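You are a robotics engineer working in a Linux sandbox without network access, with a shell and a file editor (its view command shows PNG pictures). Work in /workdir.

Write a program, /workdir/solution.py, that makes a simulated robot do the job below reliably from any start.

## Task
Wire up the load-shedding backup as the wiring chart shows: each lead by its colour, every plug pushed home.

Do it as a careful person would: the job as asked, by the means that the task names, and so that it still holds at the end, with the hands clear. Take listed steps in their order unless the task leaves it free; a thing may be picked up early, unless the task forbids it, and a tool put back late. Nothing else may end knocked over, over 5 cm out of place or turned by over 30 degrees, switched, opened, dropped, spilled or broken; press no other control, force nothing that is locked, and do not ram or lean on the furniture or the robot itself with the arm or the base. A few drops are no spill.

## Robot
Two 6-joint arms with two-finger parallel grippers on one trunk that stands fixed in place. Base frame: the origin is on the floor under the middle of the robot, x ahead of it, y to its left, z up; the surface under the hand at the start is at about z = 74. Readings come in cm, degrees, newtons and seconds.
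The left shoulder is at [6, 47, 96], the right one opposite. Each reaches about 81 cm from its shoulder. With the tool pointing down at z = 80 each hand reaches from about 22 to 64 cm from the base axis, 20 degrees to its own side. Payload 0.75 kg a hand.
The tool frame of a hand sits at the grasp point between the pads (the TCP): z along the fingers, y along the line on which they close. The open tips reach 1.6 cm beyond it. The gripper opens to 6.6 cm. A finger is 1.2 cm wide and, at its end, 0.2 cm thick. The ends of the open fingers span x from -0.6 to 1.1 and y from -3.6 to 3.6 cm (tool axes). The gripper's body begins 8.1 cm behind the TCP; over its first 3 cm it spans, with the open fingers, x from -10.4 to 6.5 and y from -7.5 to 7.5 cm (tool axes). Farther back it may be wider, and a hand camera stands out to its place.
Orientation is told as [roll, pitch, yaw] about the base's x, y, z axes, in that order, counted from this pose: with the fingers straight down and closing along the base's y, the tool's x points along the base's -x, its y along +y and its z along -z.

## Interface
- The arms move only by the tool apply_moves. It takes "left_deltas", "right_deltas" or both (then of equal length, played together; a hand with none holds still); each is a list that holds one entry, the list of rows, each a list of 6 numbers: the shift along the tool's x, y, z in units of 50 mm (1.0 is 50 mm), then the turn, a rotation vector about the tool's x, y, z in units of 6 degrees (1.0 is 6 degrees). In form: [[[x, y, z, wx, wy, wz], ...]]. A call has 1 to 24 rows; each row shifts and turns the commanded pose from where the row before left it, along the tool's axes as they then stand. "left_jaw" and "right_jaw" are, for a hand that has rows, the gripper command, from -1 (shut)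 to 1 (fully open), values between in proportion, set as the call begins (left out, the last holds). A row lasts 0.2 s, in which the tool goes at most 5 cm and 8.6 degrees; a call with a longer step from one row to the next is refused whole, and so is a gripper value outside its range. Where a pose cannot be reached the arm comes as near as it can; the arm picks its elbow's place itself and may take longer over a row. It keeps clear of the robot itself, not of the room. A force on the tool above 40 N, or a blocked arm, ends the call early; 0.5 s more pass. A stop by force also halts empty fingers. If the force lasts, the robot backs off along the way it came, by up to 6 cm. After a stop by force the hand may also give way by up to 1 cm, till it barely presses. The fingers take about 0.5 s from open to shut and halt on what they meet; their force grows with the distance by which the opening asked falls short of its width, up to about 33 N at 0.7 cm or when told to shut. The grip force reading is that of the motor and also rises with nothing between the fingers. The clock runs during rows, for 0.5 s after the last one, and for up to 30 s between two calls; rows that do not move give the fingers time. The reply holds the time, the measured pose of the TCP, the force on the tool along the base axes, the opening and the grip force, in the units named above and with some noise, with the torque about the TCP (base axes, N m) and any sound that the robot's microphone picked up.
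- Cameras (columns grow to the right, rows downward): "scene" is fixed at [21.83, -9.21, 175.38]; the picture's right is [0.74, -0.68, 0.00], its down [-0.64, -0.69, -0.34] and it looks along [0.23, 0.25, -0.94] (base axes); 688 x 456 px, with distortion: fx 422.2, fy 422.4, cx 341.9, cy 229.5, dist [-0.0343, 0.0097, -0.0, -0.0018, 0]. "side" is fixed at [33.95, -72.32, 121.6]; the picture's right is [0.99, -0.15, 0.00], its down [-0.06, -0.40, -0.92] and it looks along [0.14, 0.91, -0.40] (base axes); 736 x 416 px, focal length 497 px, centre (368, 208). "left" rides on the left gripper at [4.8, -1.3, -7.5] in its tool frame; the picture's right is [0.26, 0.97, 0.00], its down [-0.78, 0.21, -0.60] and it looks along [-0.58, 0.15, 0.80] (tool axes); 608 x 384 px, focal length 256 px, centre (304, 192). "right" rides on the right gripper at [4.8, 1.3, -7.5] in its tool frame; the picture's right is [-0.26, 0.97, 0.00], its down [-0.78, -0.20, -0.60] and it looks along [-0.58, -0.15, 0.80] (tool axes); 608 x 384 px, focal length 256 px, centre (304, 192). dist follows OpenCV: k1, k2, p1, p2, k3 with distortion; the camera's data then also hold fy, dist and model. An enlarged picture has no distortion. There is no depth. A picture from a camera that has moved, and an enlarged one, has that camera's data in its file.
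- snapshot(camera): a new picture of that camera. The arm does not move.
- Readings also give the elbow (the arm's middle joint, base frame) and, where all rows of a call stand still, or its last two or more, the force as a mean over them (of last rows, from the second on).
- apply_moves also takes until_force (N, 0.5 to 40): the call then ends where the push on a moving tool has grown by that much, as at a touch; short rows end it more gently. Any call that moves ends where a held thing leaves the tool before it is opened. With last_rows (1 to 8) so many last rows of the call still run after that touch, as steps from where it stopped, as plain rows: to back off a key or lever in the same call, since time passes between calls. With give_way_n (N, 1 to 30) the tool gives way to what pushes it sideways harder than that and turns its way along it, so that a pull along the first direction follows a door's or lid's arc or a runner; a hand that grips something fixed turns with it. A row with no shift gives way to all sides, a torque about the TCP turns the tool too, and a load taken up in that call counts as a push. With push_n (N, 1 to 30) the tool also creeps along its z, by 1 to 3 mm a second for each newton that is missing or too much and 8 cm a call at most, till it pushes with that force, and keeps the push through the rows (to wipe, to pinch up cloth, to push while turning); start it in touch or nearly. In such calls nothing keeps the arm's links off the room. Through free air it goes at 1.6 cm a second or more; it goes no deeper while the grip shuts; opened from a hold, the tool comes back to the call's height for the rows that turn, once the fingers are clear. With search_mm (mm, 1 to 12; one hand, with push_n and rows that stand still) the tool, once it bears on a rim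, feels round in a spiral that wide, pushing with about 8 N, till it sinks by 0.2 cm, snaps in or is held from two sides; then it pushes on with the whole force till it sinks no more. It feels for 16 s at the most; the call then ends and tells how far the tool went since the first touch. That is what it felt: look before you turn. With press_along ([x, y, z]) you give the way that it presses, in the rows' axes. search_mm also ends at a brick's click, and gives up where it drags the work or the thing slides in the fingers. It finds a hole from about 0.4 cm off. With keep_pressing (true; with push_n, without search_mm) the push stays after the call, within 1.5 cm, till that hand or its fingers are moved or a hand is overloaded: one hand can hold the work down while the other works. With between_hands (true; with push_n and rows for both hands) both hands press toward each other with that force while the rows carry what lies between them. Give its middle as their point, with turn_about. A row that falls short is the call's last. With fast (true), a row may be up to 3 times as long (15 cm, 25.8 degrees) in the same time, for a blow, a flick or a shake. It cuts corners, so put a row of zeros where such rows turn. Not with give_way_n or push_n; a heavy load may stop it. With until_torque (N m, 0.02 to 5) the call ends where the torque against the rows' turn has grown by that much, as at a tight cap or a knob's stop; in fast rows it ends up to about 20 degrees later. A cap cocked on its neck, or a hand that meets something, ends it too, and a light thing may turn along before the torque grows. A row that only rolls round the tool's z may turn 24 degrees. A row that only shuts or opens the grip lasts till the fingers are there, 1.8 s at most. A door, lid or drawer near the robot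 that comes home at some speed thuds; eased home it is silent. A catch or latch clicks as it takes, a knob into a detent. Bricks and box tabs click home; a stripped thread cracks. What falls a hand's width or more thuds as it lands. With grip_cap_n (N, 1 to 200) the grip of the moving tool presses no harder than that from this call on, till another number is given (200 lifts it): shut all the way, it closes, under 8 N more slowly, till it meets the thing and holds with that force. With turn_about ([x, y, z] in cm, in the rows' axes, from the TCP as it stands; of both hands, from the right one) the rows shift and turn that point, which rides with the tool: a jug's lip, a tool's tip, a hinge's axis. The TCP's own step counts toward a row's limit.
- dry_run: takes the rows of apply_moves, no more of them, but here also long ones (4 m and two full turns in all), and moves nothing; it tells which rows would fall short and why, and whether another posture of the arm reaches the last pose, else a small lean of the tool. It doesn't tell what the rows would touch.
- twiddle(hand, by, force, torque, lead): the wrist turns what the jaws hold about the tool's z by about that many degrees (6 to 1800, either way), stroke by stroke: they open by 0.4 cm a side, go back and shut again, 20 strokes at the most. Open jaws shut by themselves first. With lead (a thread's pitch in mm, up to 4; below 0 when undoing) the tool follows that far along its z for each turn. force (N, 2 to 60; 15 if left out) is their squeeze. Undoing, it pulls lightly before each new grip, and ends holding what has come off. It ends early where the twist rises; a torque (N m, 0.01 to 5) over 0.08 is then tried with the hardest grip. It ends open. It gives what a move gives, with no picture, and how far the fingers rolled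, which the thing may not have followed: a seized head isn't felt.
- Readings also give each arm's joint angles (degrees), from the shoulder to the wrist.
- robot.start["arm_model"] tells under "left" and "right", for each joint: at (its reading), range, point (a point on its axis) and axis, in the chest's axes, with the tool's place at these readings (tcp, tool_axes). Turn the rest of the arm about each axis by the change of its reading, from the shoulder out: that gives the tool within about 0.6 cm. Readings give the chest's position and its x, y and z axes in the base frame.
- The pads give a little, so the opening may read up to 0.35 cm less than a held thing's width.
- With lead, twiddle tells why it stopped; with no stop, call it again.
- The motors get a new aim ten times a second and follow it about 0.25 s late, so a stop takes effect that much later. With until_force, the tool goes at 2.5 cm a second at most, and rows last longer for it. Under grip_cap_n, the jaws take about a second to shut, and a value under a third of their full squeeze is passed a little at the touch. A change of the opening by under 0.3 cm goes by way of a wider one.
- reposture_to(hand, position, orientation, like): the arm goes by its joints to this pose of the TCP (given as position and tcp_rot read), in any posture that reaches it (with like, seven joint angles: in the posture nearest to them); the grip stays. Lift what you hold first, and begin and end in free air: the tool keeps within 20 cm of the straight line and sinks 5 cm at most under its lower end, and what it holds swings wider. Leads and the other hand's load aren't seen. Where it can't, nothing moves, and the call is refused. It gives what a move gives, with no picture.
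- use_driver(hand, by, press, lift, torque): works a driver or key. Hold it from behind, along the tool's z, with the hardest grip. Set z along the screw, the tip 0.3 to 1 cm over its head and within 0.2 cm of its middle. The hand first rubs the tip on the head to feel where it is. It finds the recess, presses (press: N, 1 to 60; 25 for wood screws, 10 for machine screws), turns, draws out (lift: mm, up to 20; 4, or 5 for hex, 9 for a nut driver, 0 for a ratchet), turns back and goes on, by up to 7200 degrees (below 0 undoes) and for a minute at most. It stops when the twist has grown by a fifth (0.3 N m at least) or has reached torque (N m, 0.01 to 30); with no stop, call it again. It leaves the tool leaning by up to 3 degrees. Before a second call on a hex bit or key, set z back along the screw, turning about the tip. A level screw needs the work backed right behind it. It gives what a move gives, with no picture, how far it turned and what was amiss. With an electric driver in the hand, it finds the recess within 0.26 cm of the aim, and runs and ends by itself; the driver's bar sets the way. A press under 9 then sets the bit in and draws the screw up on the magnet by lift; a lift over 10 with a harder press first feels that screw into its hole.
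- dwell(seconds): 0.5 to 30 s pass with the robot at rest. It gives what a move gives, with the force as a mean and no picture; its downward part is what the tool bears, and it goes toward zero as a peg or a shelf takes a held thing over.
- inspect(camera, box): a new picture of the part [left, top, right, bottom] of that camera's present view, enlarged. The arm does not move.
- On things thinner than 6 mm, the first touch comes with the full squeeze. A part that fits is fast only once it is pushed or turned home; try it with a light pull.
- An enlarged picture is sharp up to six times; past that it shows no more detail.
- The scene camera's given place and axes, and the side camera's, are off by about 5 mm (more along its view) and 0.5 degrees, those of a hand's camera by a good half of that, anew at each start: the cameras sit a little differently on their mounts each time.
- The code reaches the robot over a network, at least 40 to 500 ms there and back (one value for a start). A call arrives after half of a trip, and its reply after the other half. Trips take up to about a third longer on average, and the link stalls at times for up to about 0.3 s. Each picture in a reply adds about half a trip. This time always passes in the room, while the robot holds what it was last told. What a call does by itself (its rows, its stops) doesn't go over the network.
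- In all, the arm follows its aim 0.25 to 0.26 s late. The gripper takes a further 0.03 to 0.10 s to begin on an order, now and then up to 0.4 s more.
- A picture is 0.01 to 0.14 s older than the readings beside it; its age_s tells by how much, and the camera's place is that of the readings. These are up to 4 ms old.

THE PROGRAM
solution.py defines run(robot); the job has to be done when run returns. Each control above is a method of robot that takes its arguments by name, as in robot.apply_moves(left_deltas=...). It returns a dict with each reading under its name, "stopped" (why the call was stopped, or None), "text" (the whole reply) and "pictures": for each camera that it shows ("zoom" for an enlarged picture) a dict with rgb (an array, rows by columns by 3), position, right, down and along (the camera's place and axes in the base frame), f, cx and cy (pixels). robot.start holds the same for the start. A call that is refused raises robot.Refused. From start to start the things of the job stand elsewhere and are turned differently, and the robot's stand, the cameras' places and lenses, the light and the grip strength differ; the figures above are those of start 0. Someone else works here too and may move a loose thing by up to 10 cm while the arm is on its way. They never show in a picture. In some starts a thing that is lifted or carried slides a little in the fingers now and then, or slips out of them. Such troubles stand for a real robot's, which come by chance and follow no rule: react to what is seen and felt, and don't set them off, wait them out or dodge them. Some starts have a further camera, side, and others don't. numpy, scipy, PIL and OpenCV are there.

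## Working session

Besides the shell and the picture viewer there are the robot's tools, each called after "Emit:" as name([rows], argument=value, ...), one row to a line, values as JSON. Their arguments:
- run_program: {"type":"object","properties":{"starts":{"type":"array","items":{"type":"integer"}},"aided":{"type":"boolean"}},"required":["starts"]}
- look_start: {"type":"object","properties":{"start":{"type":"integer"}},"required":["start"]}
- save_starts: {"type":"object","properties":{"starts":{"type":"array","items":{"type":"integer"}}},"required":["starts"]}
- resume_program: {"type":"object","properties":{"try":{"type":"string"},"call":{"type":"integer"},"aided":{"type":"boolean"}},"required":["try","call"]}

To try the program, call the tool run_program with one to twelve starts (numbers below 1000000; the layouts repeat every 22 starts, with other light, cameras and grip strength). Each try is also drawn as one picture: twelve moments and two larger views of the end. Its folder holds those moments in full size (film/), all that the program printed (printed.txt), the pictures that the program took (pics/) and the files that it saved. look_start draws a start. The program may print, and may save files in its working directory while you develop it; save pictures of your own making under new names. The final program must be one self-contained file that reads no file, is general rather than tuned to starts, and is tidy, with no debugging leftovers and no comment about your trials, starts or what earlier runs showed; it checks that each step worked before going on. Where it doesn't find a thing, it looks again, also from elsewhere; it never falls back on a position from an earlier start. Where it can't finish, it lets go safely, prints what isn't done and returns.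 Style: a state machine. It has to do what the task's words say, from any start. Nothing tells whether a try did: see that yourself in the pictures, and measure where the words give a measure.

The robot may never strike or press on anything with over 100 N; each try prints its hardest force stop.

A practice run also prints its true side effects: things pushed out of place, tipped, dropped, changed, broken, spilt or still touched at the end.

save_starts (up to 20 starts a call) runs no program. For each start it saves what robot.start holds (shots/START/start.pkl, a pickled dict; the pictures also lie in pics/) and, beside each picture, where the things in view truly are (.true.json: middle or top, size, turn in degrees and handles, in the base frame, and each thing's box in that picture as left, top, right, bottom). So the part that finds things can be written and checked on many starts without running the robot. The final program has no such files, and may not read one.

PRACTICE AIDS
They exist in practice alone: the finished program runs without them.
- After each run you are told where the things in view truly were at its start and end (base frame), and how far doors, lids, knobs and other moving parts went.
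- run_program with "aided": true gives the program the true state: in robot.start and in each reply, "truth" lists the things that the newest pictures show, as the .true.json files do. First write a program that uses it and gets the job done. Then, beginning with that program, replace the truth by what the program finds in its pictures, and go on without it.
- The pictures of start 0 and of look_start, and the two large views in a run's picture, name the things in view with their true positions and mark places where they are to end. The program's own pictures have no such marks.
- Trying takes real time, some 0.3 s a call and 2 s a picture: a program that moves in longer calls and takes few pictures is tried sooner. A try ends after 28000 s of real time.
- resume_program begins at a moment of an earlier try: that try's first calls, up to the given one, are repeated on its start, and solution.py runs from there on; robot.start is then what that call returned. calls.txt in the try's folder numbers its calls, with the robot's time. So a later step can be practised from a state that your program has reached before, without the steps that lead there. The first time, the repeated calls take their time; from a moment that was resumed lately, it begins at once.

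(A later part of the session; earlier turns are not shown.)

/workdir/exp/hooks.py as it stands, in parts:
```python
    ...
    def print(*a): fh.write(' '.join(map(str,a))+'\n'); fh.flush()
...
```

Emit:
run_program(starts=[132,148])

```text
start 132: the program ran to its end; ended at 1382 s after 810 calls; force stops 2, the hardest at 40 N; side effects: none; picture: runs/031_start132/film.png
truly, at the start (base frame, cm): blue lead middle [36.6, 37.5, 74.2]; blue plug middle [47.6, 43.4, 74.6], turned -83.0 degrees; blue plug middle [48.7, 34.3, 74.6], turned -83.0 degrees; white lead middle [35.6, 20.7, 74.2]; white plug middle [44.6, 27.9, 74.4], turned -81.0 degrees; white plug middle [48.9, 19.3, 74.5], turned -75.0 degrees; red lead middle [29.7, 18.4, 74.3]; red plug middle [40.6, 23.7, 74.6], turned -85.0 degrees; red plug middle [41.7, 16.6, 74.6], turned -77.0 degrees; green lead middle [38.1, -7.3, 74.3]; green plug middle [49.1, -1.1, 74.6], turned -82.0 degrees; green plug middle [50.4, -10.2, 74.6], turned -82.0 degrees; yellow lead middle [36.9, -12.3, 74.3]; yellow plug middle [48.2, -6.5, 74.6], turned -84.0 degrees; yellow plug middle [49.1, -15.6, 74.6], turned -84.0 degrees
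truly, at the end (base frame, cm): blue lead middle [46.6, 20.1, 75.8]; blue plug middle [57.6, 28.5, 77.8], turned -90.0 degrees; blue plug middle [57.6, 12.0, 77.8], turned -90.0 degrees; white lead middle [46.7, 39.9, 77.0]; white plug middle [57.5, 46.5, 77.8], turned -90.0 degrees; white plug middle [57.6, 34.5, 77.8], turned 90.0 degrees; red lead middle [48.0, 9.4, 75.8]; red plug middle [57.6, 22.5, 77.8], turned -90.0 degrees; red plug middle [57.6, -3.6, 77.8], turned -87.0 degrees; green lead middle [46.3, -21.0, 75.8]; green plug middle [57.8, -15.5, 77.8], turned -90.0 degrees; green plug middle [57.8, -27.0, 77.8], turned -90.0 degrees; yellow lead middle [46.5, -1.6, 75.7]; yellow plug middle [57.8, 6.0, 77.8], turned -90.0 degrees; yellow plug middle [57.8, -9.5, 77.8], turned -90.0 degrees
Setback: the left arm was stopped in row 4 (left hand): the force on the tool passed its limit at 40 N (the readings are from after the stop); the commanded pose is now the measured one.
Setback: the white plug no longer lies where it was seen.
Setback: the fingers shut to 1.48 cm, not on the white lead.
Setback: the fingers shut to 1.45 cm, not on the white lead.

start 148: the program ran to its end; ended at 1173 s after 654 calls; force stops 0; side effects: none; picture: runs/031_start148/film.png
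truly, at the start (base frame, cm): blue lead middle [30.2, 18.5, 74.2]; blue plug middle [41.4, 23.8, 74.6], turned -86.0 degrees; blue plug middle [42.2, 14.5, 74.6], turned -83.0 degrees; white lead middle [33.7, 11.0, 74.3]; white plug middle [43.3, 19.0, 74.4], turned -67.0 degrees; white plug middle [46.1, 10.3, 74.5], turned -75.0 degrees; red lead middle [34.7, 0.0, 74.2]; red plug middle [47.4, 1.3, 74.6], turned -105.0 degrees; red plug middle [44.4, -7.4, 74.6], turned -107.0 degrees; green lead middle [34.7, -11.6, 74.3]; green plug middle [47.0, -14.5, 74.6], turned -125.0 degrees; green plug middle [41.8, -22.0, 74.6], turned -125.0 degrees; yellow lead middle [36.5, -36.2, 74.3]; yellow plug middle [47.8, -30.6, 74.6], turned -85.0 degrees; yellow plug middle [48.6, -39.8, 74.6], turned -85.0 degrees
truly, at the end (base frame, cm): blue lead middle [41.5, 10.3, 75.9]; blue plug middle [52.6, 18.5, 77.8], turned -90.0 degrees; blue plug middle [52.6, 2.1, 77.8], turned -93.0 degrees; white lead middle [41.3, 30.3, 75.9]; white plug middle [52.5, 36.5, 77.8], turned -90.0 degrees; white plug middle [52.6, 24.5, 77.8], turned -90.0 degrees; red lead middle [42.9, -0.3, 75.8]; red plug middle [52.6, 12.5, 77.8], turned -90.0 degrees; red plug middle [52.6, -13.5, 77.7], turned -91.0 degrees; green lead middle [41.3, -31.1, 75.8]; green plug middle [52.8, -25.5, 77.8], turned -90.0 degrees; green plug middle [52.8, -37.0, 77.8], turned -90.0 degrees; yellow lead middle [41.6, -11.9, 76.9]; yellow plug middle [52.8, -4.0, 77.8], turned 90.0 degrees; yellow plug middle [52.8, -19.5, 77.8], turned -90.0 degrees
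Setback: the yellow plug has slid in the fingers.
Setback: there is no room to lay the yellow plug flat.
Setback: there is no room to lay the yellow plug flat.
Setback: the green plug is not seen clearly from near by.
```

```bash
cd /workdir && ls runs/031_start148 runs/031_start148/pics | head -30; cat runs/031_start148/printed.txt; sed -n 1,12p runs/031_start148/calls.txt | cut -c1-250; cat src/d_plug.py
```

```text
runs/031_start148:
calls.txt
film
film.png
pics
printed.txt
solution.py

runs/031_start148/pics:
000_left.json
000_left.png
000_right.json
000_right.png
000_scene.json
000_scene.png
000_side.json
000_side.png
005_zoom.json
005_zoom.png
007_zoom.json
007_zoom.png
008_zoom.json
008_zoom.png
010_zoom.json
010_zoom.png
013_zoom.json
013_zoom.png
014_zoom.json
014_zoom.png
016_left.json
Setback: the yellow plug has slid in the fingers.
Setback: there is no room to lay the yellow plug flat.
Setback: there is no room to lay the yellow plug flat.
Setback: the green plug is not seen clearly from near by.
1 1.9 s apply_moves
2 4.5 s apply_moves
3 5.6 s apply_moves
4 6.0 s inspect
5 7.6 s apply_moves
6 8.0 s inspect
7 8.5 s inspect
8 9.8 s apply_moves
9 10.1 s inspect
10 11.7 s apply_moves
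11 12.1 s inspect
12 12.6 s inspect

# ---------------------------------------------------------------------------- the plugs

class Shape:
    """A plug. Its frame sits in the middle of the body's front: x along the nose, z up."""
    BOOT = 1.0
    CORD = 0.22

    def __init__(self, kind, width, height, length, nose, rounding=0.14, boot=(0.405, 0.27)):
        self.kind, self.width, self.height = kind, width, height
        self.length, self.nose, self.on_edge = length, nose, height > width
        if kind == "barrel":
            self.body = np.vstack([self._ring(x, width / 2 - inset) for x, inset in (
                (0, rounding), (-rounding, 0), (rounding - length, 0), (-length, rounding))])
        else:
            signs = np.array(np.meshgrid(*[[-1, 1]] * 3)).reshape(3, -1).T
            bulge = np.array(np.meshgrid(*[[0, 1]] * 3)).reshape(3, -1).T[1:]
            bulge = rounding * bulge / np.linalg.norm(bulge, axis=1, keepdims=True)
            corner = np.array([length, width, height]) / 2 - rounding
            self.body = (signs[:, None] * (corner + bulge)).reshape(-1, 3) - [length / 2, 0, 0]
        end = -length - self.BOOT
        self.boot = np.vstack([self._ring(-length, boot[0]), self._ring(end, boot[1])])
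        self.cord = np.vstack([self._ring(end, self.CORD), self._ring(end - 1.5, self.CORD)])
        self.middle, self.tail = np.array([-length / 2, 0, 0]), np.array([end, 0, 0])

    @staticmethod
    def _ring(x, radius):
        angles = np.radians(np.arange(0, 360, 20))
        return np.c_[np.full(len(angles), x), radius * np.cos(angles), radius * np.sin(angles)]

    def lying(self, middle, heading):
        """The pose in which the plug lies on the table with its body's middle over this point."""
        R = euler(0, 0, heading)
        return Pose(R, np.r_[middle[:2], self.height / 2] - R @ self.middle)

    def grasp(self, pitch, behind=0.8):
        """The hand's pose in the plug's frame: fingertips just off the table, behind the front."""
        R = tool_at(np.zeros(3), pitch).R
        corners = np.array([[TIP_FRONT, 0, TIP_REACH], [TIP_BACK, 0, TIP_REACH]]) @ R.T
        return Pose(R, [-behind - corners[:, 0].max(), 0, 0.06 - self.height / 2 - corners[:, 2].min()])


SHAPES = {shape.kind: shape for shape in (
    Shape("network", 1.5, 1.3, 2.8, 1.2), Shape("barrel", 1.2, 1.2, 2.8, 0.8, 0.04),
    Shape("usb-a", 1.7, 1.0, 2.8, 0.8), Shape("usb-c", 1.4, 0.9, 2.8, 0.6))}
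# A twist in its cord can stand a flat plug on its narrow side.
ON_EDGE = {kind: Shape(kind, shape.height, shape.width, shape.length, shape.nose)
           for kind, shape in SHAPES.items() if kind != "barrel"}


def tints(rgb):
    """Redness, blueness and brightness on logarithmic scales, so that shade shifts only the last."""
    logs = np.log(np.asarray(rgb, np.float32) + 12)
    return np.stack([logs[..., 0] - logs[..., 1], logs[..., 2] - logs[..., 1], logs.mean(-1)], -1)


class Outline:
    """Fits the outline of a plug to a picture, leaving out the pixels of a mask of things in front."""

    def __init__(self, view, shape, hidden):
        self.view, self.shape, self.open = view, shape, 1 - hidden

    def _hull(self, part, pose):
        pixels = self.view.project(pose(part)).astype(np.float32)
        order = cv2.convexHull(pixels, returnPoints=False).ravel()
        return part[order], pixels[order]

    def drawn(self, pose, parts):
        return np.max([self.view.silhouette(pose(part)) for part in parts], axis=0)

    def _per_cm(self, pose):
        return self.view.f / max((pose(self.shape.middle) - self.view.pose.p) @ self.view.pose.R[:, 2], 1)

    def overlap(self, pose, mask):
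        """How well the plug at this pose covers the mask's pixels near it, from 0 to 1."""
        shape = self.shape
        radius = min(round(2.8 * self._per_cm(pose)), 400)
        corner = self.view.project(pose(shape.middle)).round().astype(int) - radius
        low = np.maximum(corner, 0)
        high = np.minimum(corner + 2 * radius + 1, mask.shape[::-1])
        if (high - low < radius).any():
            return 0.0
        plug, near = np.zeros((2, *(high - low)[::-1]), np.uint8)
        for part in (shape.body, shape.boot, shape.cord):
            pixels = np.clip(self._hull(part, pose)[1] - low, -2000, 2000)
            cv2.fillConvexPoly(plug, (pixels * 8).round().astype(np.int32), 1, shift=3)
        cv2.circle(near, tuple((corner + radius - low).tolist()), radius, 1, -1)
        near &= self.open[low[1]:high[1], low[0]:high[0]]
        seen = mask[low[1]:high[1], low[0]:high[0]]
        return np.count_nonzero(plug & seen & near) / max(np.count_nonzero((plug | seen) & near), 1)

    def climb(self, pose, mask, steps):
        """Nudge the plug by the given steps, then by halves of them, while its overlap grows."""
        centre = Pose(np.eye(3), self.shape.middle)
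        best = self.overlap(pose, mask)
        for size in (1, 1, 1, 0.5, 0.5):
            for step in (*steps, *-np.array(steps)):
                trial = (pose @ centre).nudged(size * np.array(step)) @ centre.inverse()
                score = self.overlap(trial, mask)
                if score > best:
                    best, pose = score, trial
        return pose

    def _rim(self, pose):
        """Points of the plug that lie on its outline, with the outline's normals in the picture."""
        shape, per_cm = self.shape, self._per_cm(pose)
        parts = [self._hull(part, pose) for part in (shape.body, shape.boot, shape.cord)]
        points, normals = [], []
        for k, (corners, pixels) in enumerate(parts[:2]):
            sides = np.roll(pixels, -1, axis=0) - pixels
            lengths = np.linalg.norm(sides, axis=1) + 1e-6
            ends = np.cumsum(lengths)
            for along in np.arange(0, ends[-1], 0.1 * per_cm):
                i = np.searchsorted(ends, along)
                share = 1 - (ends[i] - along) / lengths[i]
                pixel = tuple(float(v) for v in pixels[i] + share * sides[i])
                if all(cv2.pointPolygonTest(other, pixel, True) < -0.1 * per_cm
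                       for j, (_, other) in enumerate(parts) if j != k):
                    points.append(corners[i] + share * (corners[(i + 1) % len(corners)] - corners[i]))
                    normals.append(np.array([sides[i, 1], -sides[i, 0]]) / lengths[i])
        return np.reshape(points, (-1, 3)), np.reshape(normals, (-1, 2))

    def _belonging(self, pose, doubt):
        """For each pixel, from 1 if its colour is seen only on the plug to -1 if only around it."""
        shape, per_cm = self.shape, self._per_cm(pose)
        plug = self.drawn(pose, (shape.body, shape.boot))
        depth = cv2.distanceTransform(plug, cv2.DIST_L2, 3) / per_cm
        gap = cv2.distanceTransform(1 - (plug | self.drawn(pose, [shape.cord])), cv2.DIST_L2, 3) / per_cm
        colours = tints(cv2.GaussianBlur(self.view.rgb, (0, 0), 0.8))
        bins = np.clip((colours - [-2.4, -2.4, 2.4]) / [0.05, 0.05, 0.16], 0, [95, 95, 20]).astype(int)
        index = np.ravel_multi_index(np.moveaxis(bins, -1, 0), (96, 96, 21))
        shares = []
        for region in ((depth > 0.8 * doubt) & (self.open > 0), (gap > doubt) & (gap < 1.0)):
            counts = np.bincount(index[region], minlength=96 * 96 * 21).reshape(96, 96, 21)
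            counts = (counts / max(region.sum(), 1)).astype(np.float32)
            shares.append(ndimage.gaussian_filter(counts, 0.8)
                          + 0.2 * ndimage.gaussian_filter(counts, (4, 4, 2)))
        return ((shares[0] - shares[1]) / (shares[0] + shares[1] + 1e-7)).ravel()[index]

    def _edges(self, pose, belonging, reach):
        """Where the plug's colour ends near each point of the outline, and how clearly."""
        view, per_cm = self.view, self._per_cm(pose)
        points, normals = self._rim(pose)
        pixels = view.project(pose(points))
        shown = view.sample(self.open, pixels[None], 1)[0] > 0
        points, normals, pixels = points[shown], normals[shown], pixels[shown]
        if not shown.any():
            return points, normals, pixels, 0
        width = max(2, round(0.1 * per_cm))
        span = max(2, round(reach * per_cm)) + width
        steps = np.arange(-span, span + 1)
        lines = pixels[:, None] + normals[:, None] * steps[:, None]
        beside = normals[:, None, ::-1] * [1, -1] * 0.03 * per_cm
        inner, colour = (np.mean([view.sample(image, lines + k * beside) for k in (-1, 0, 1)], axis=0)
                         for image in (belonging, view.rgb.astype(np.float32)))
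        kernel = np.r_[np.ones(width), 0, -np.ones(width)] / (2 * width)
        fall = ndimage.correlate1d(inner, kernel, axis=1)
        fall[:, :width] = fall[:, -width:] = 0
        best = (fall * (1 - 0.3 * (steps / span) ** 2)).argmax(1)
        change = np.linalg.norm(ndimage.gaussian_filter1d(colour, 0.8, axis=1, order=1), axis=2)
        weight = change ** 3 * (np.abs(steps - steps[best, None]) <= max(2, width / 2)) + 1e-9
        found = pixels + normals * ((weight * steps).sum(1) / weight.sum(1))[:, None]
        clear = (fall[np.arange(len(best)), best] > 0.45) & view.inside(found, 3)
        return points[clear], normals[clear], found[clear], len(points)

    def fit(self, pose, prior, spread, reaches=(0.3, 0.2, 0.1)):
        """The plug's pose and the share of its outline that the picture bears out."""
        support = 0.0
        for reach in reaches:
            points, normals, found, total = self._edges(pose, self._belonging(pose, reach), reach)
            if len(points) < 12:
                return pose, 0.0
            noise = np.hypot(0.5, 0.02 * self._per_cm(pose))

            def misses(trial):
                return ((self.view.project(trial(points)) - found) * normals).sum(1)[:, None] / noise

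            pose = solve_pose(pose, prior, spread, misses, 3)[0]
            support = (np.abs(misses(pose)) < 2).sum() / total
        return pose, support

    def best_fit(self, pose, spread, steps):
        """As fit, but where the pose is not borne out, also from the poses a given step away."""
        best = self.fit(pose, pose, spread)
        for step in steps:
            if best[1] > 0.8:
                break
            start = pose.nudged(np.kron(np.eye(2), pose.R) @ step)
            trial = self.fit(start, start, spread)
            best = trial if trial[1] > best[1] + 0.08 else best
        return best
```

View /workdir/runs/031_start148/film.png

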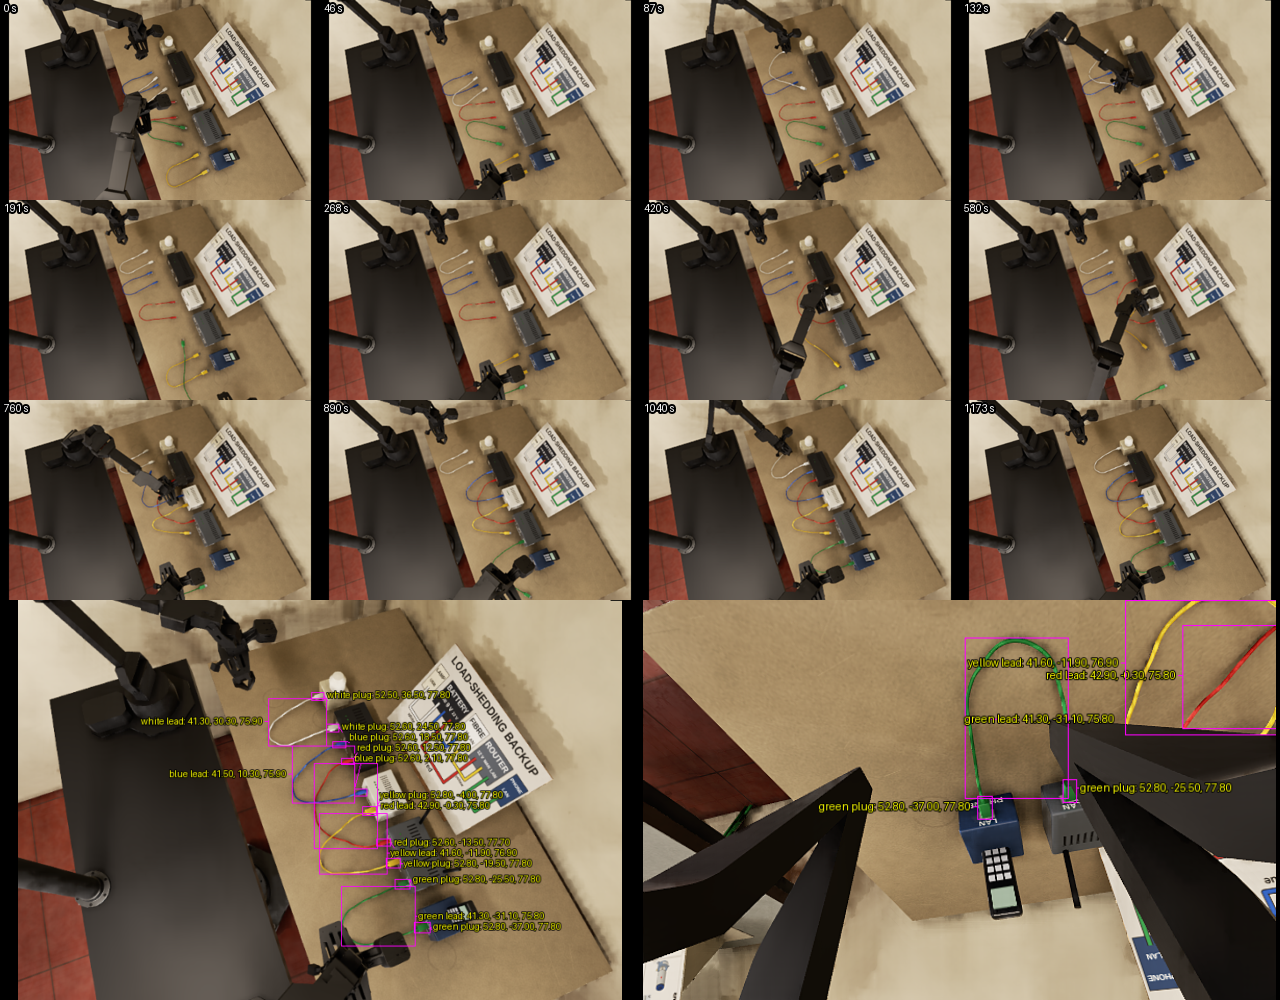

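```bash
cd /workdir && awk '$2>440 && $2<700' runs/031_start148/calls.txt | awk '{printf "%s:%d%s ", $1,$2,substr($4,1,1)}'; echo; ls runs/031_start148/pics | grep png | awk -F_ '$1>250 && $1<430' | tr '\n' ' '; cat tmp/mont.py
```

```text
244:440a 245:440i 246:441i 247:443a 248:443i 249:449a 250:449i 251:450i 252:451a 253:452i 254:455a 255:457a 256:458i 257:458i 258:460a 259:460i 260:464a 261:467a 262:467i 263:468i 264:469a 265:470i 266:474a 267:474i 268:476a 269:476i 270:480a 271:480i 272:481i 273:482a 274:483i 275:489a 276:490i 277:490i 278:494a 279:494i 280:495i 281:497a 282:498a 283:501a 284:503a 285:505a 286:508a 287:513a 288:515a 289:520a 290:522a 291:524a 292:526a 293:528a 294:529i 295:529i 296:531a 297:531i 298:536a 299:536i 300:536i 301:539a 302:541a 303:544a 304:544i 305:546a 306:548a 307:550a 308:555a 309:558a 310:558s 311:559s 312:561a 313:561i 314:562i 315:564a 316:566a 317:567s 318:568i 319:570a 320:571a 321:573a 322:577a 323:580a 324:581a 325:583a 326:585a 327:586s 328:587i 329:590a 330:591i 331:592a 332:593i 333:598a 334:599i 335:601a 336:602a 337:605a 338:606i 339:606i 340:610a 341:611a 342:614a 343:616a 344:620a 345:623a 346:624i 347:625a 348:626i 349:630a 350:630i 351:633a 352:635a 353:638a 354:638i 355:638i 356:641a 357:643a 358:645a 359:648a 360:652a 361:654a 362:655i 363:656a 364:657i 365:663a 366:663i 367:665a 368:667a 369:670a 370:672a 371:674a 372:677a 373:683a 374:685a 375:688a 376:690a 377:692a 378:694a 379:696a 380:697i 381:699a 382:699i 
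254_right.png 255_right.png 256_zoom.png 258_zoom.png 259_zoom.png 262_zoom.png 264_zoom.png 268_zoom.png 275_right.png 277_zoom.png 283_zoom.png 284_zoom.png 287_zoom.png 289_zoom.png 290_zoom.png 292_zoom.png 295_zoom.png 296_zoom.png 298_zoom.png 302_zoom.png 303_zoom.png 305_zoom.png 307_zoom.png 309_zoom.png 311_zoom.png 312_zoom.png 314_zoom.png 316_zoom.png 317_zoom.png 320_zoom.png 321_zoom.png 336_zoom.png 337_zoom.png 339_zoom.png 341_zoom.png 342_zoom.png 346_zoom.png 353_right.png 354_right.png 356_zoom.png 357_zoom.png 360_right.png 361_zoom.png 371_right.png 372_zoom.png 374_zoom.png 376_zoom.png 378_zoom.png 382_zoom.png 383_zoom.png 391_zoom.png 393_zoom.png 395_zoom.png 399_zoom.png 400_zoom.png 408_zoom.png 410_zoom.png 412_zoom.png 427_zoom.png 429_zoom.png import sys,cv2,numpy as np
def mont(ims,cols,out,scale=1):
    h=max(i.shape[0] for i in ims); w=max(i.shape[1] for i in ims)
    rows=(len(ims)+cols-1)//cols
    M=np.zeros((rows*h,cols*w,3),np.uint8)
    for k,i in enumerate(ims):
        M[(k//cols)*h:(k//cols)*h+i.shape[0],(k%cols)*w:(k%cols)*w+i.shape[1]]=i
    if scale!=1: M=cv2.resize(M,None,fx=scale,fy=scale,interpolation=cv2.INTER_AREA if scale<1 else cv2.INTER_CUBIC)
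    cv2.imwrite(out,M)
if __name__=='__main__':
    out=sys.argv[1]; cols=int(sys.argv[2]); sc=float(sys.argv[3])
    ims=[]
    for f in sys.argv[4:]:
        i=cv2.imread(f); cv2.putText(i,f[-34:],(3,14),0,0.45,(255,0,255),1); ims.append(i)
    mont(ims,cols,out,sc)
```

```bash
cd /workdir/runs/031_start148/pics && python3 /workdir/tmp/mont.py /workdir/tmp/m.jpg 5 0.5 $(ls *.png | awk -F_ '$1>=256 && $1<=346')
```

```text
(no output)
```

View /workdir/tmp/m.jpg

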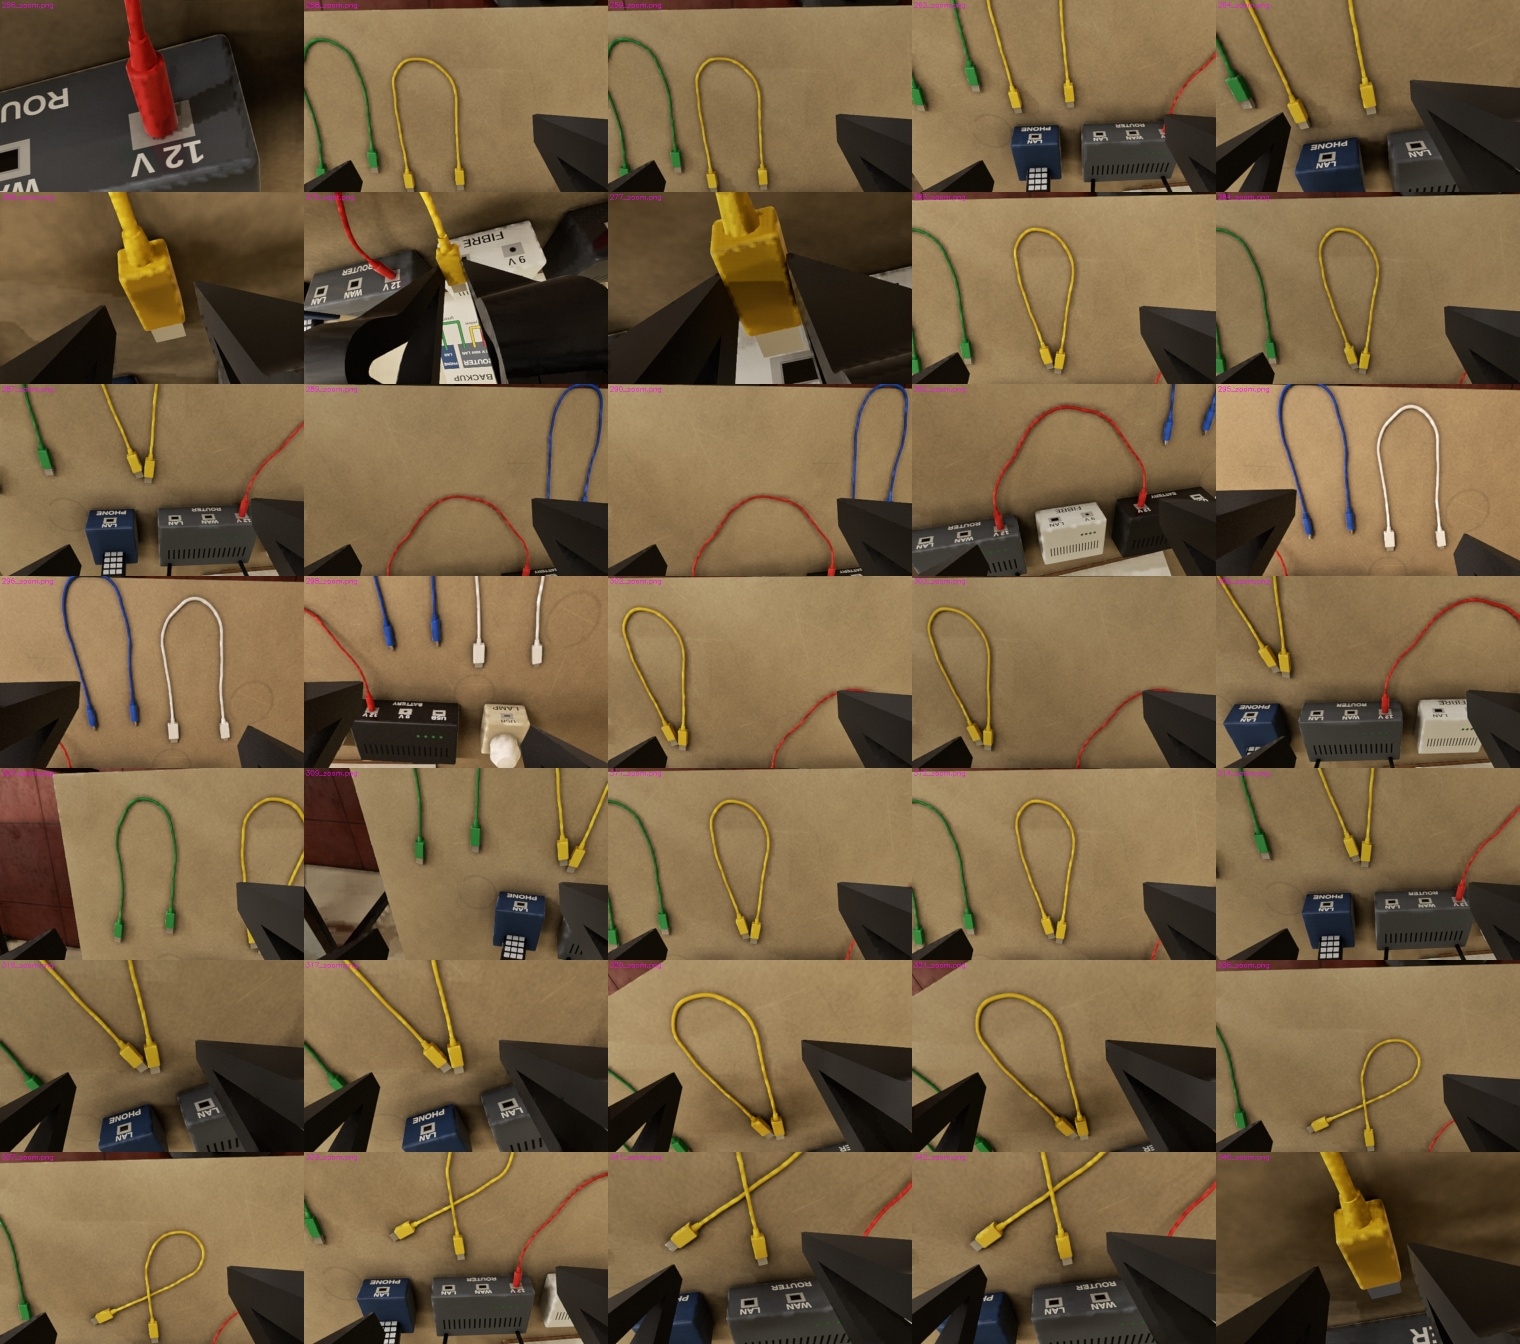

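```bash
cd /workdir/runs/031_start148/pics && python3 /workdir/tmp/mont.py /workdir/tmp/m.jpg 5 0.5 $(ls *.png | awk -F_ '$1>=361 && $1<=462')
```

```text
(no output)
```

View /workdir/tmp/m.jpg

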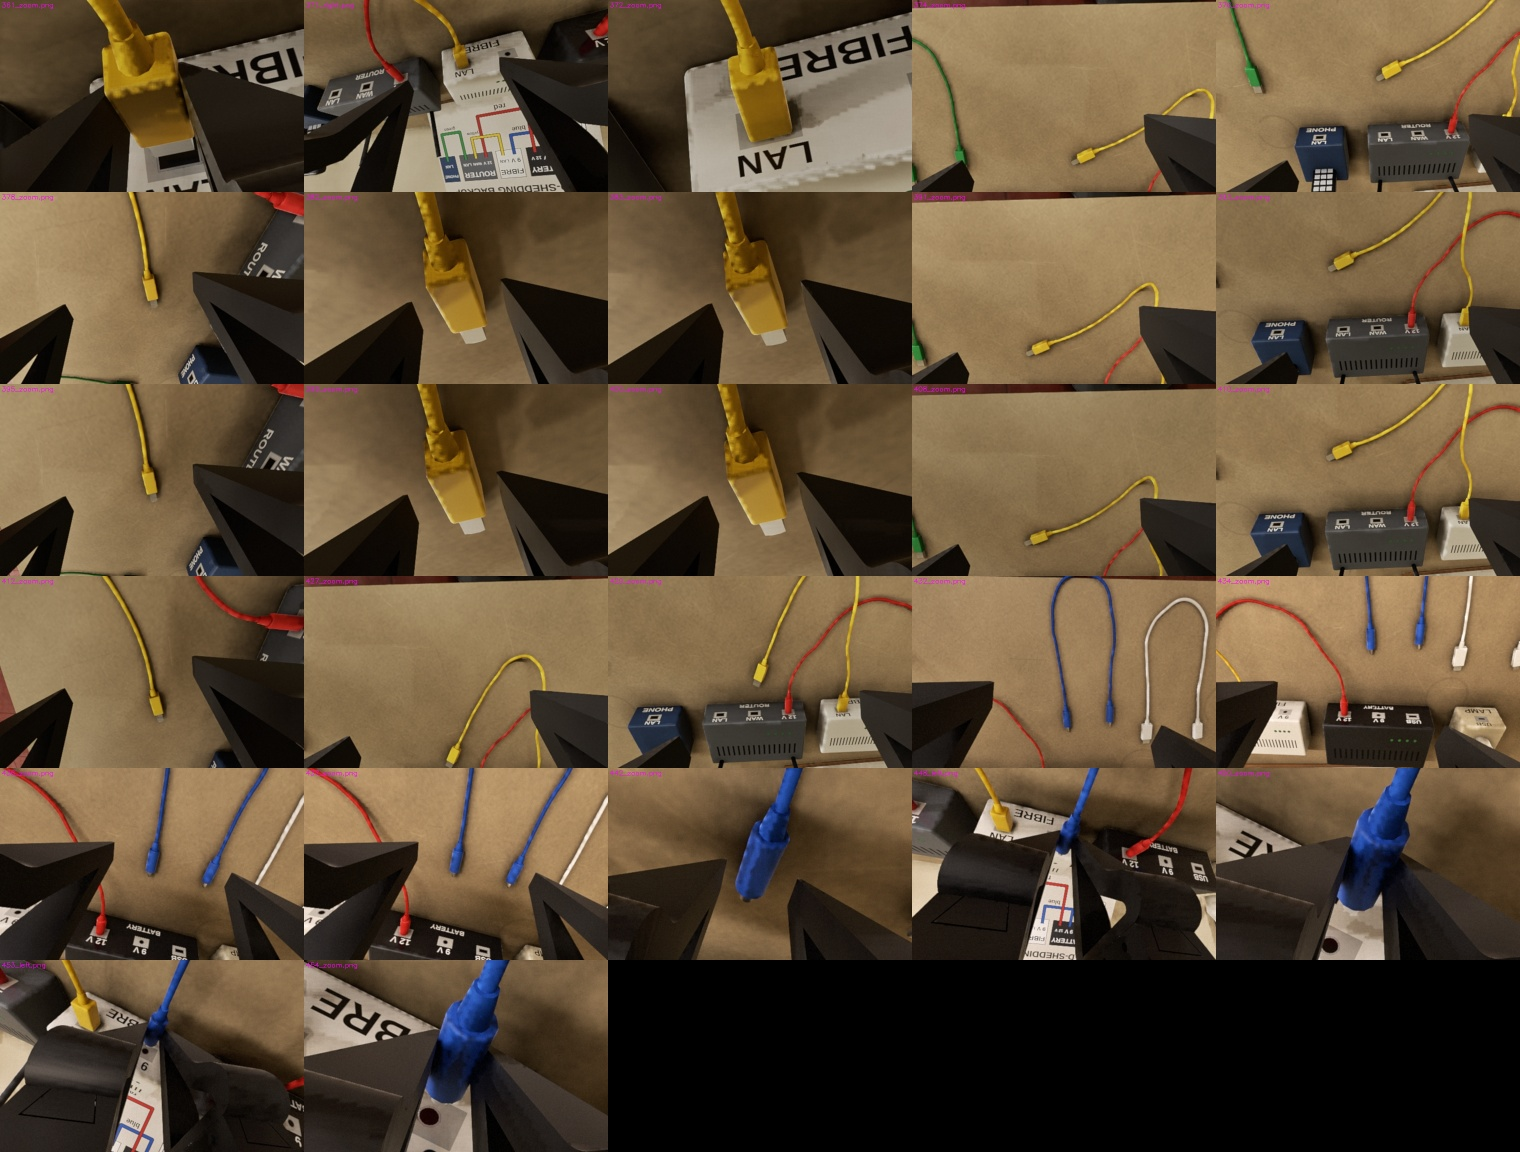

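```bash
cd /workdir && cat tmp/t_plan3.py | head -40; cat tmp/S.py; cat src/b_geom.py | sed -n 1,75p
```

```text
# whole-job planner test with a crude cord model
from S import *
import json
rows=pickle.load(open('/workdir/tmp/rows.pkl','rb'))
class R: pass
class Sc:
    def clearance(s,p): return np.full(p.shape[:-1],5.)
import builtins
def drag(j,e,end):
    for o in j.loose[e.colour]:
        if o is e.plug: continue
        d=o.middle-end.p; d[2]=0; n=np.linalg.norm(d)
        if n>20:
            m=end.p+d*(20+.25*(n-20))/n if n<40 else end.p+d*25/n
            m[0]=min(m[0],-9)
            o.pose=o.shape.lying(m,np.sign(d[1])*min(75,(n-12)*3.5))
for s in map(int,sys.argv[1:]) if sys.argv[1:] else range(22):
    r=R(); r.start=pickle.load(open(f'/workdir/shots/{s}/start.pkl','rb')); j=Job(r); fx,fy=rows[s]
    for a in j.arms: a.offset=np.array([-fx,-fy,-74.])
    T={}
    for f in glob.glob(f'/workdir/shots/{s}/pics/*.true.json'):
        for t in json.load(open(f))['things']:
            if 'plug' in t['name']: T[(t['name'].split()[0],round(t['centre'][1]))]=t
    for (c,_),t in T.items():
        sh=SHAPES[KIND[tuple(sorted(t['size'])[1::-1])]]
        j.loose[c].append(Sighting(c,sh,sh.lying(np.array(t['centre'])+j.active.offset,t['yaw']+90),scene=Sc()))
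    j.overlook=lambda y:Sc(); o=[]; t=time.time(); ns=0
    for k in range(40):
        st=j.choose(); e=j.errand
        if st.__name__!='plan': break
        st=st()
        if st.__name__=='locate':
            o.append(e.colour[0].upper()+e.arm.side[0]); j.forget(e.plug); j.home.add(e.socket); drag(j,e,seat(e.socket).shifted([-4,0,0])); continue
        if st.__name__!='stage': o.append('!!%s %s %s'%(st.__name__,e.colour,e.plug.middle)+' h%.0f'%e.plug.pose.heading); break
        st(); ns+=1; sp=j.sprung(e.place); w=1+bool(j.way_home(sp)) if j.way_home(e.place) else 0
        o.append(e.colour[0]+('' if e.aside is not None and w==2 and e.place.heading==0 else '(%.0f,%.0f,%.0f>%.0f,%.0f,%.0f)%s'%(*e.plug.middle[:2],e.plug.pose.heading,*e.place(e.shape.middle)[:2],e.place.heading,e.arm.side[0]))+'?'*(2-w))
        e.plug.pose=e.shape.lying(e.place(e.shape.middle)-[.8,0,0],e.place.heading+.8*wrap(sp.heading-e.place.heading)); drag(j,e,e.plug.pose); j.troubles[e.colour]+=.7
    print(s,'fy%.0f'%fy,' '.join(o),'| %d %.0fs'%(ns,time.time()-t),flush=True)
import sys,time,glob,pickle
sys.path.insert(0,'/workdir/tmp')
from u import mont,load,least_squares
exec(compile(''.join(open(f).read() for f in sorted(glob.glob('/workdir/src/[a-z]_*.py'))),'all','exec'))
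np.set_printoptions(suppress=True,linewidth=200,precision=2,floatmode='fixed',sign=' ')
KIND={(1.2,1.2):'barrel',(1.7,1.0):'usb-a',(1.5,1.3):'network',(1.4,0.9):'usb-c'}
def draw(view,shape,pose,txt='',im=None,col=(255,0,255)):
    im=np.ascontiguousarray(view.rgb[...,::-1]) if im is None else im
    O=Outline(view,shape,0)
    for part in (shape.body,shape.boot):
        cv2.polylines(im,[(O._hull(part,pose)[1]*16).round().astype(np.int32)],True,col,1,cv2.LINE_AA,4)
    w,h={'network':(1.17,.8),'usb-a':(1.2,.45),'usb-c':(.84,.26),'barrel':(.55,.55)}[shape.kind]
    q=view.project(pose(np.array([[shape.nose,a*w/2,b*h/2] for a,b in((-1,-1),(-1,1),(1,1),(1,-1))])))
    cv2.polylines(im,[(q*16).round().astype(np.int32)],True,(255,255,0),1,cv2.LINE_AA,4)
    cv2.putText(im,txt,(3,14),0,0.5,(255,0,255),1)
    return im
def logview(e,corrected=True):
    v=View.__new__(View); v.rgb=cv2.imdecode(e['rgb'],1); v.f=e['f']; v.centre=e['c']
    v.pose=v.read=Pose(e['R2'],e['p2']) if corrected and 'R2' in e else Pose(e['R'],e['p']); return v
def maskim(sc):
    im=np.zeros_like(sc.view.rgb); im[sc.dark]=50
    for c,v in dict(white=(255,255,255),blue=(255,80,0),red=(0,0,255),yellow=(0,255,255),green=(0,200,0)).items(): im[sc.masks[c]>0]=v
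    return im
def getlog(d): return pickle.load(open(glob.glob(f'/workdir/runs/{d}/log.pkl')[0],'rb'))

# ---------------------------------------------------------------------------- geometry

UP = np.array([0.0, 0.0, 1.0])
AHEAD = np.array([1.0, 0.0, 0.0])
FINGERS_DOWN = np.diag([-1.0, 1.0, -1.0])


def turn(rotvec):
    return Rotation.from_rotvec(rotvec).as_matrix()


def rotvec(matrix):
    return Rotation.from_matrix(matrix).as_rotvec()


def euler(roll, pitch, yaw):
    return Rotation.from_euler("xyz", [roll, pitch, yaw], degrees=True).as_matrix()


def unit(vector):
    return vector / (np.linalg.norm(vector) + 1e-12)


def wrap(degrees):
    return (degrees + 180) % 360 - 180


def grid(*axes):
    """All points whose coordinates come from the given lists."""
    return np.stack(np.meshgrid(*axes, indexing="ij"), axis=-1).reshape(-1, len(axes))


class Pose:
    """A rigid frame: its axes (the columns of R) and its origin p."""

    def __init__(self, R, p):
        self.R, self.p = np.asarray(R, float), np.asarray(p, float)

    def __matmul__(self, other):
        return Pose(self.R @ other.R, self.R @ other.p + self.p)

    def __call__(self, points):
        return np.asarray(points) @ self.R.T + self.p

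    def inverse(self):
        return Pose(self.R.T, -self.R.T @ self.p)

    def shifted(self, by):
        return Pose(self.R, self.p + by)

    def nudged(self, step):
        """Shifted by step[:3] and turned about its origin by the rotation vector step[3:]."""
        return Pose(turn(step[3:]) @ self.R, self.p + step[:3])

    def minus(self, other):
        """The step that nudges the other pose into this one."""
        return np.r_[self.p - other.p, rotvec(self.R @ other.R.T)]

    @property
    def heading(self):
        return np.degrees(np.arctan2(self.R[1, 0], self.R[0, 0]))


def tool_at(point, pitch, heading=0.0):
    """A hand whose fingers lean forward from straight down by minus the pitch."""
    return Pose(euler(0, pitch, heading) @ FINGERS_DOWN, point)


class View:
    """A picture with the pose of its camera: as read, and as believed to be."""

    def __init__(self, picture):
        self.rgb = np.ascontiguousarray(picture["rgb"], dtype=np.uint8)
        self.f = picture["f"]
```

```bash
cd /workdir && awk '{printf "%s:%d%s ", $1,$2,substr($4,1,1)}' runs/031_start132/calls.txt | cut -c1-100; grep -n -i "stop" runs/031_start132/calls.txt | head; ls runs/031_start132/pics | grep png | wc -l
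```

```text
1:1a 2:4a 3:5a 4:5i 5:6a 6:7i 7:8a 8:9i 9:10a 10:10i 11:11a 12:11i 13:14a 14:14s 15:14s 16:18a 17:21
287
```

View /workdir/runs/031_start132/film.png

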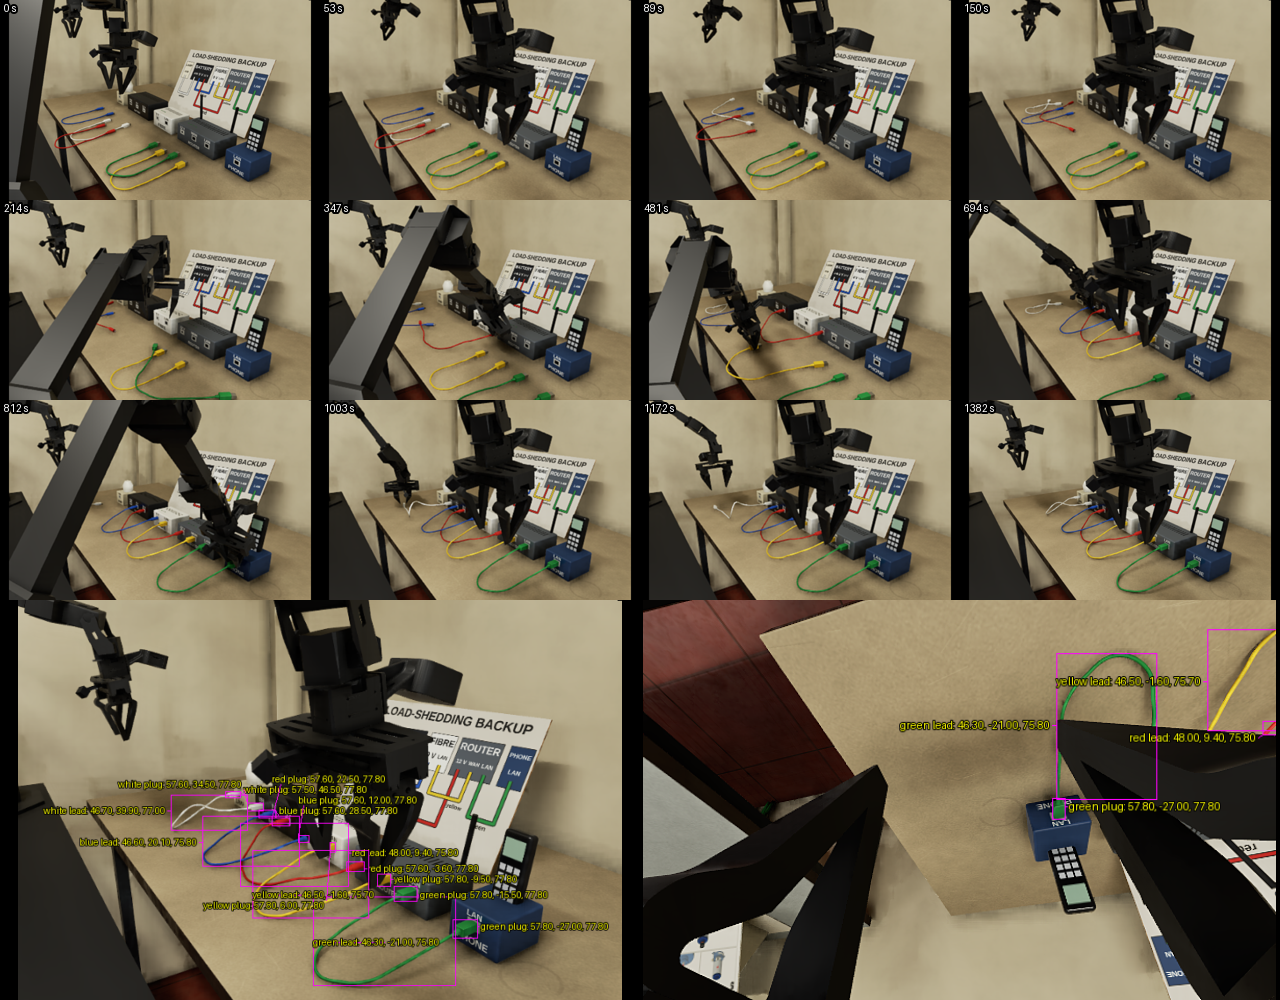

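```bash
cd /workdir/runs/031_start132/pics && python3 /workdir/tmp/mont.py /workdir/tmp/m.jpg 6 0.42 $(ls *.png | awk -F_ '$1>=560 && $1<=790' | python3 -c "
import sys
L=[l.strip() for l in sys.stdin]; o=[]; p=-9
for l in L:
    n=int(l[:3])
    if n==p+1: o[-1]=l
    else: o.append(l)
    p=n
print(' '.join(o[:66]))")
```

```text
(no output)
```

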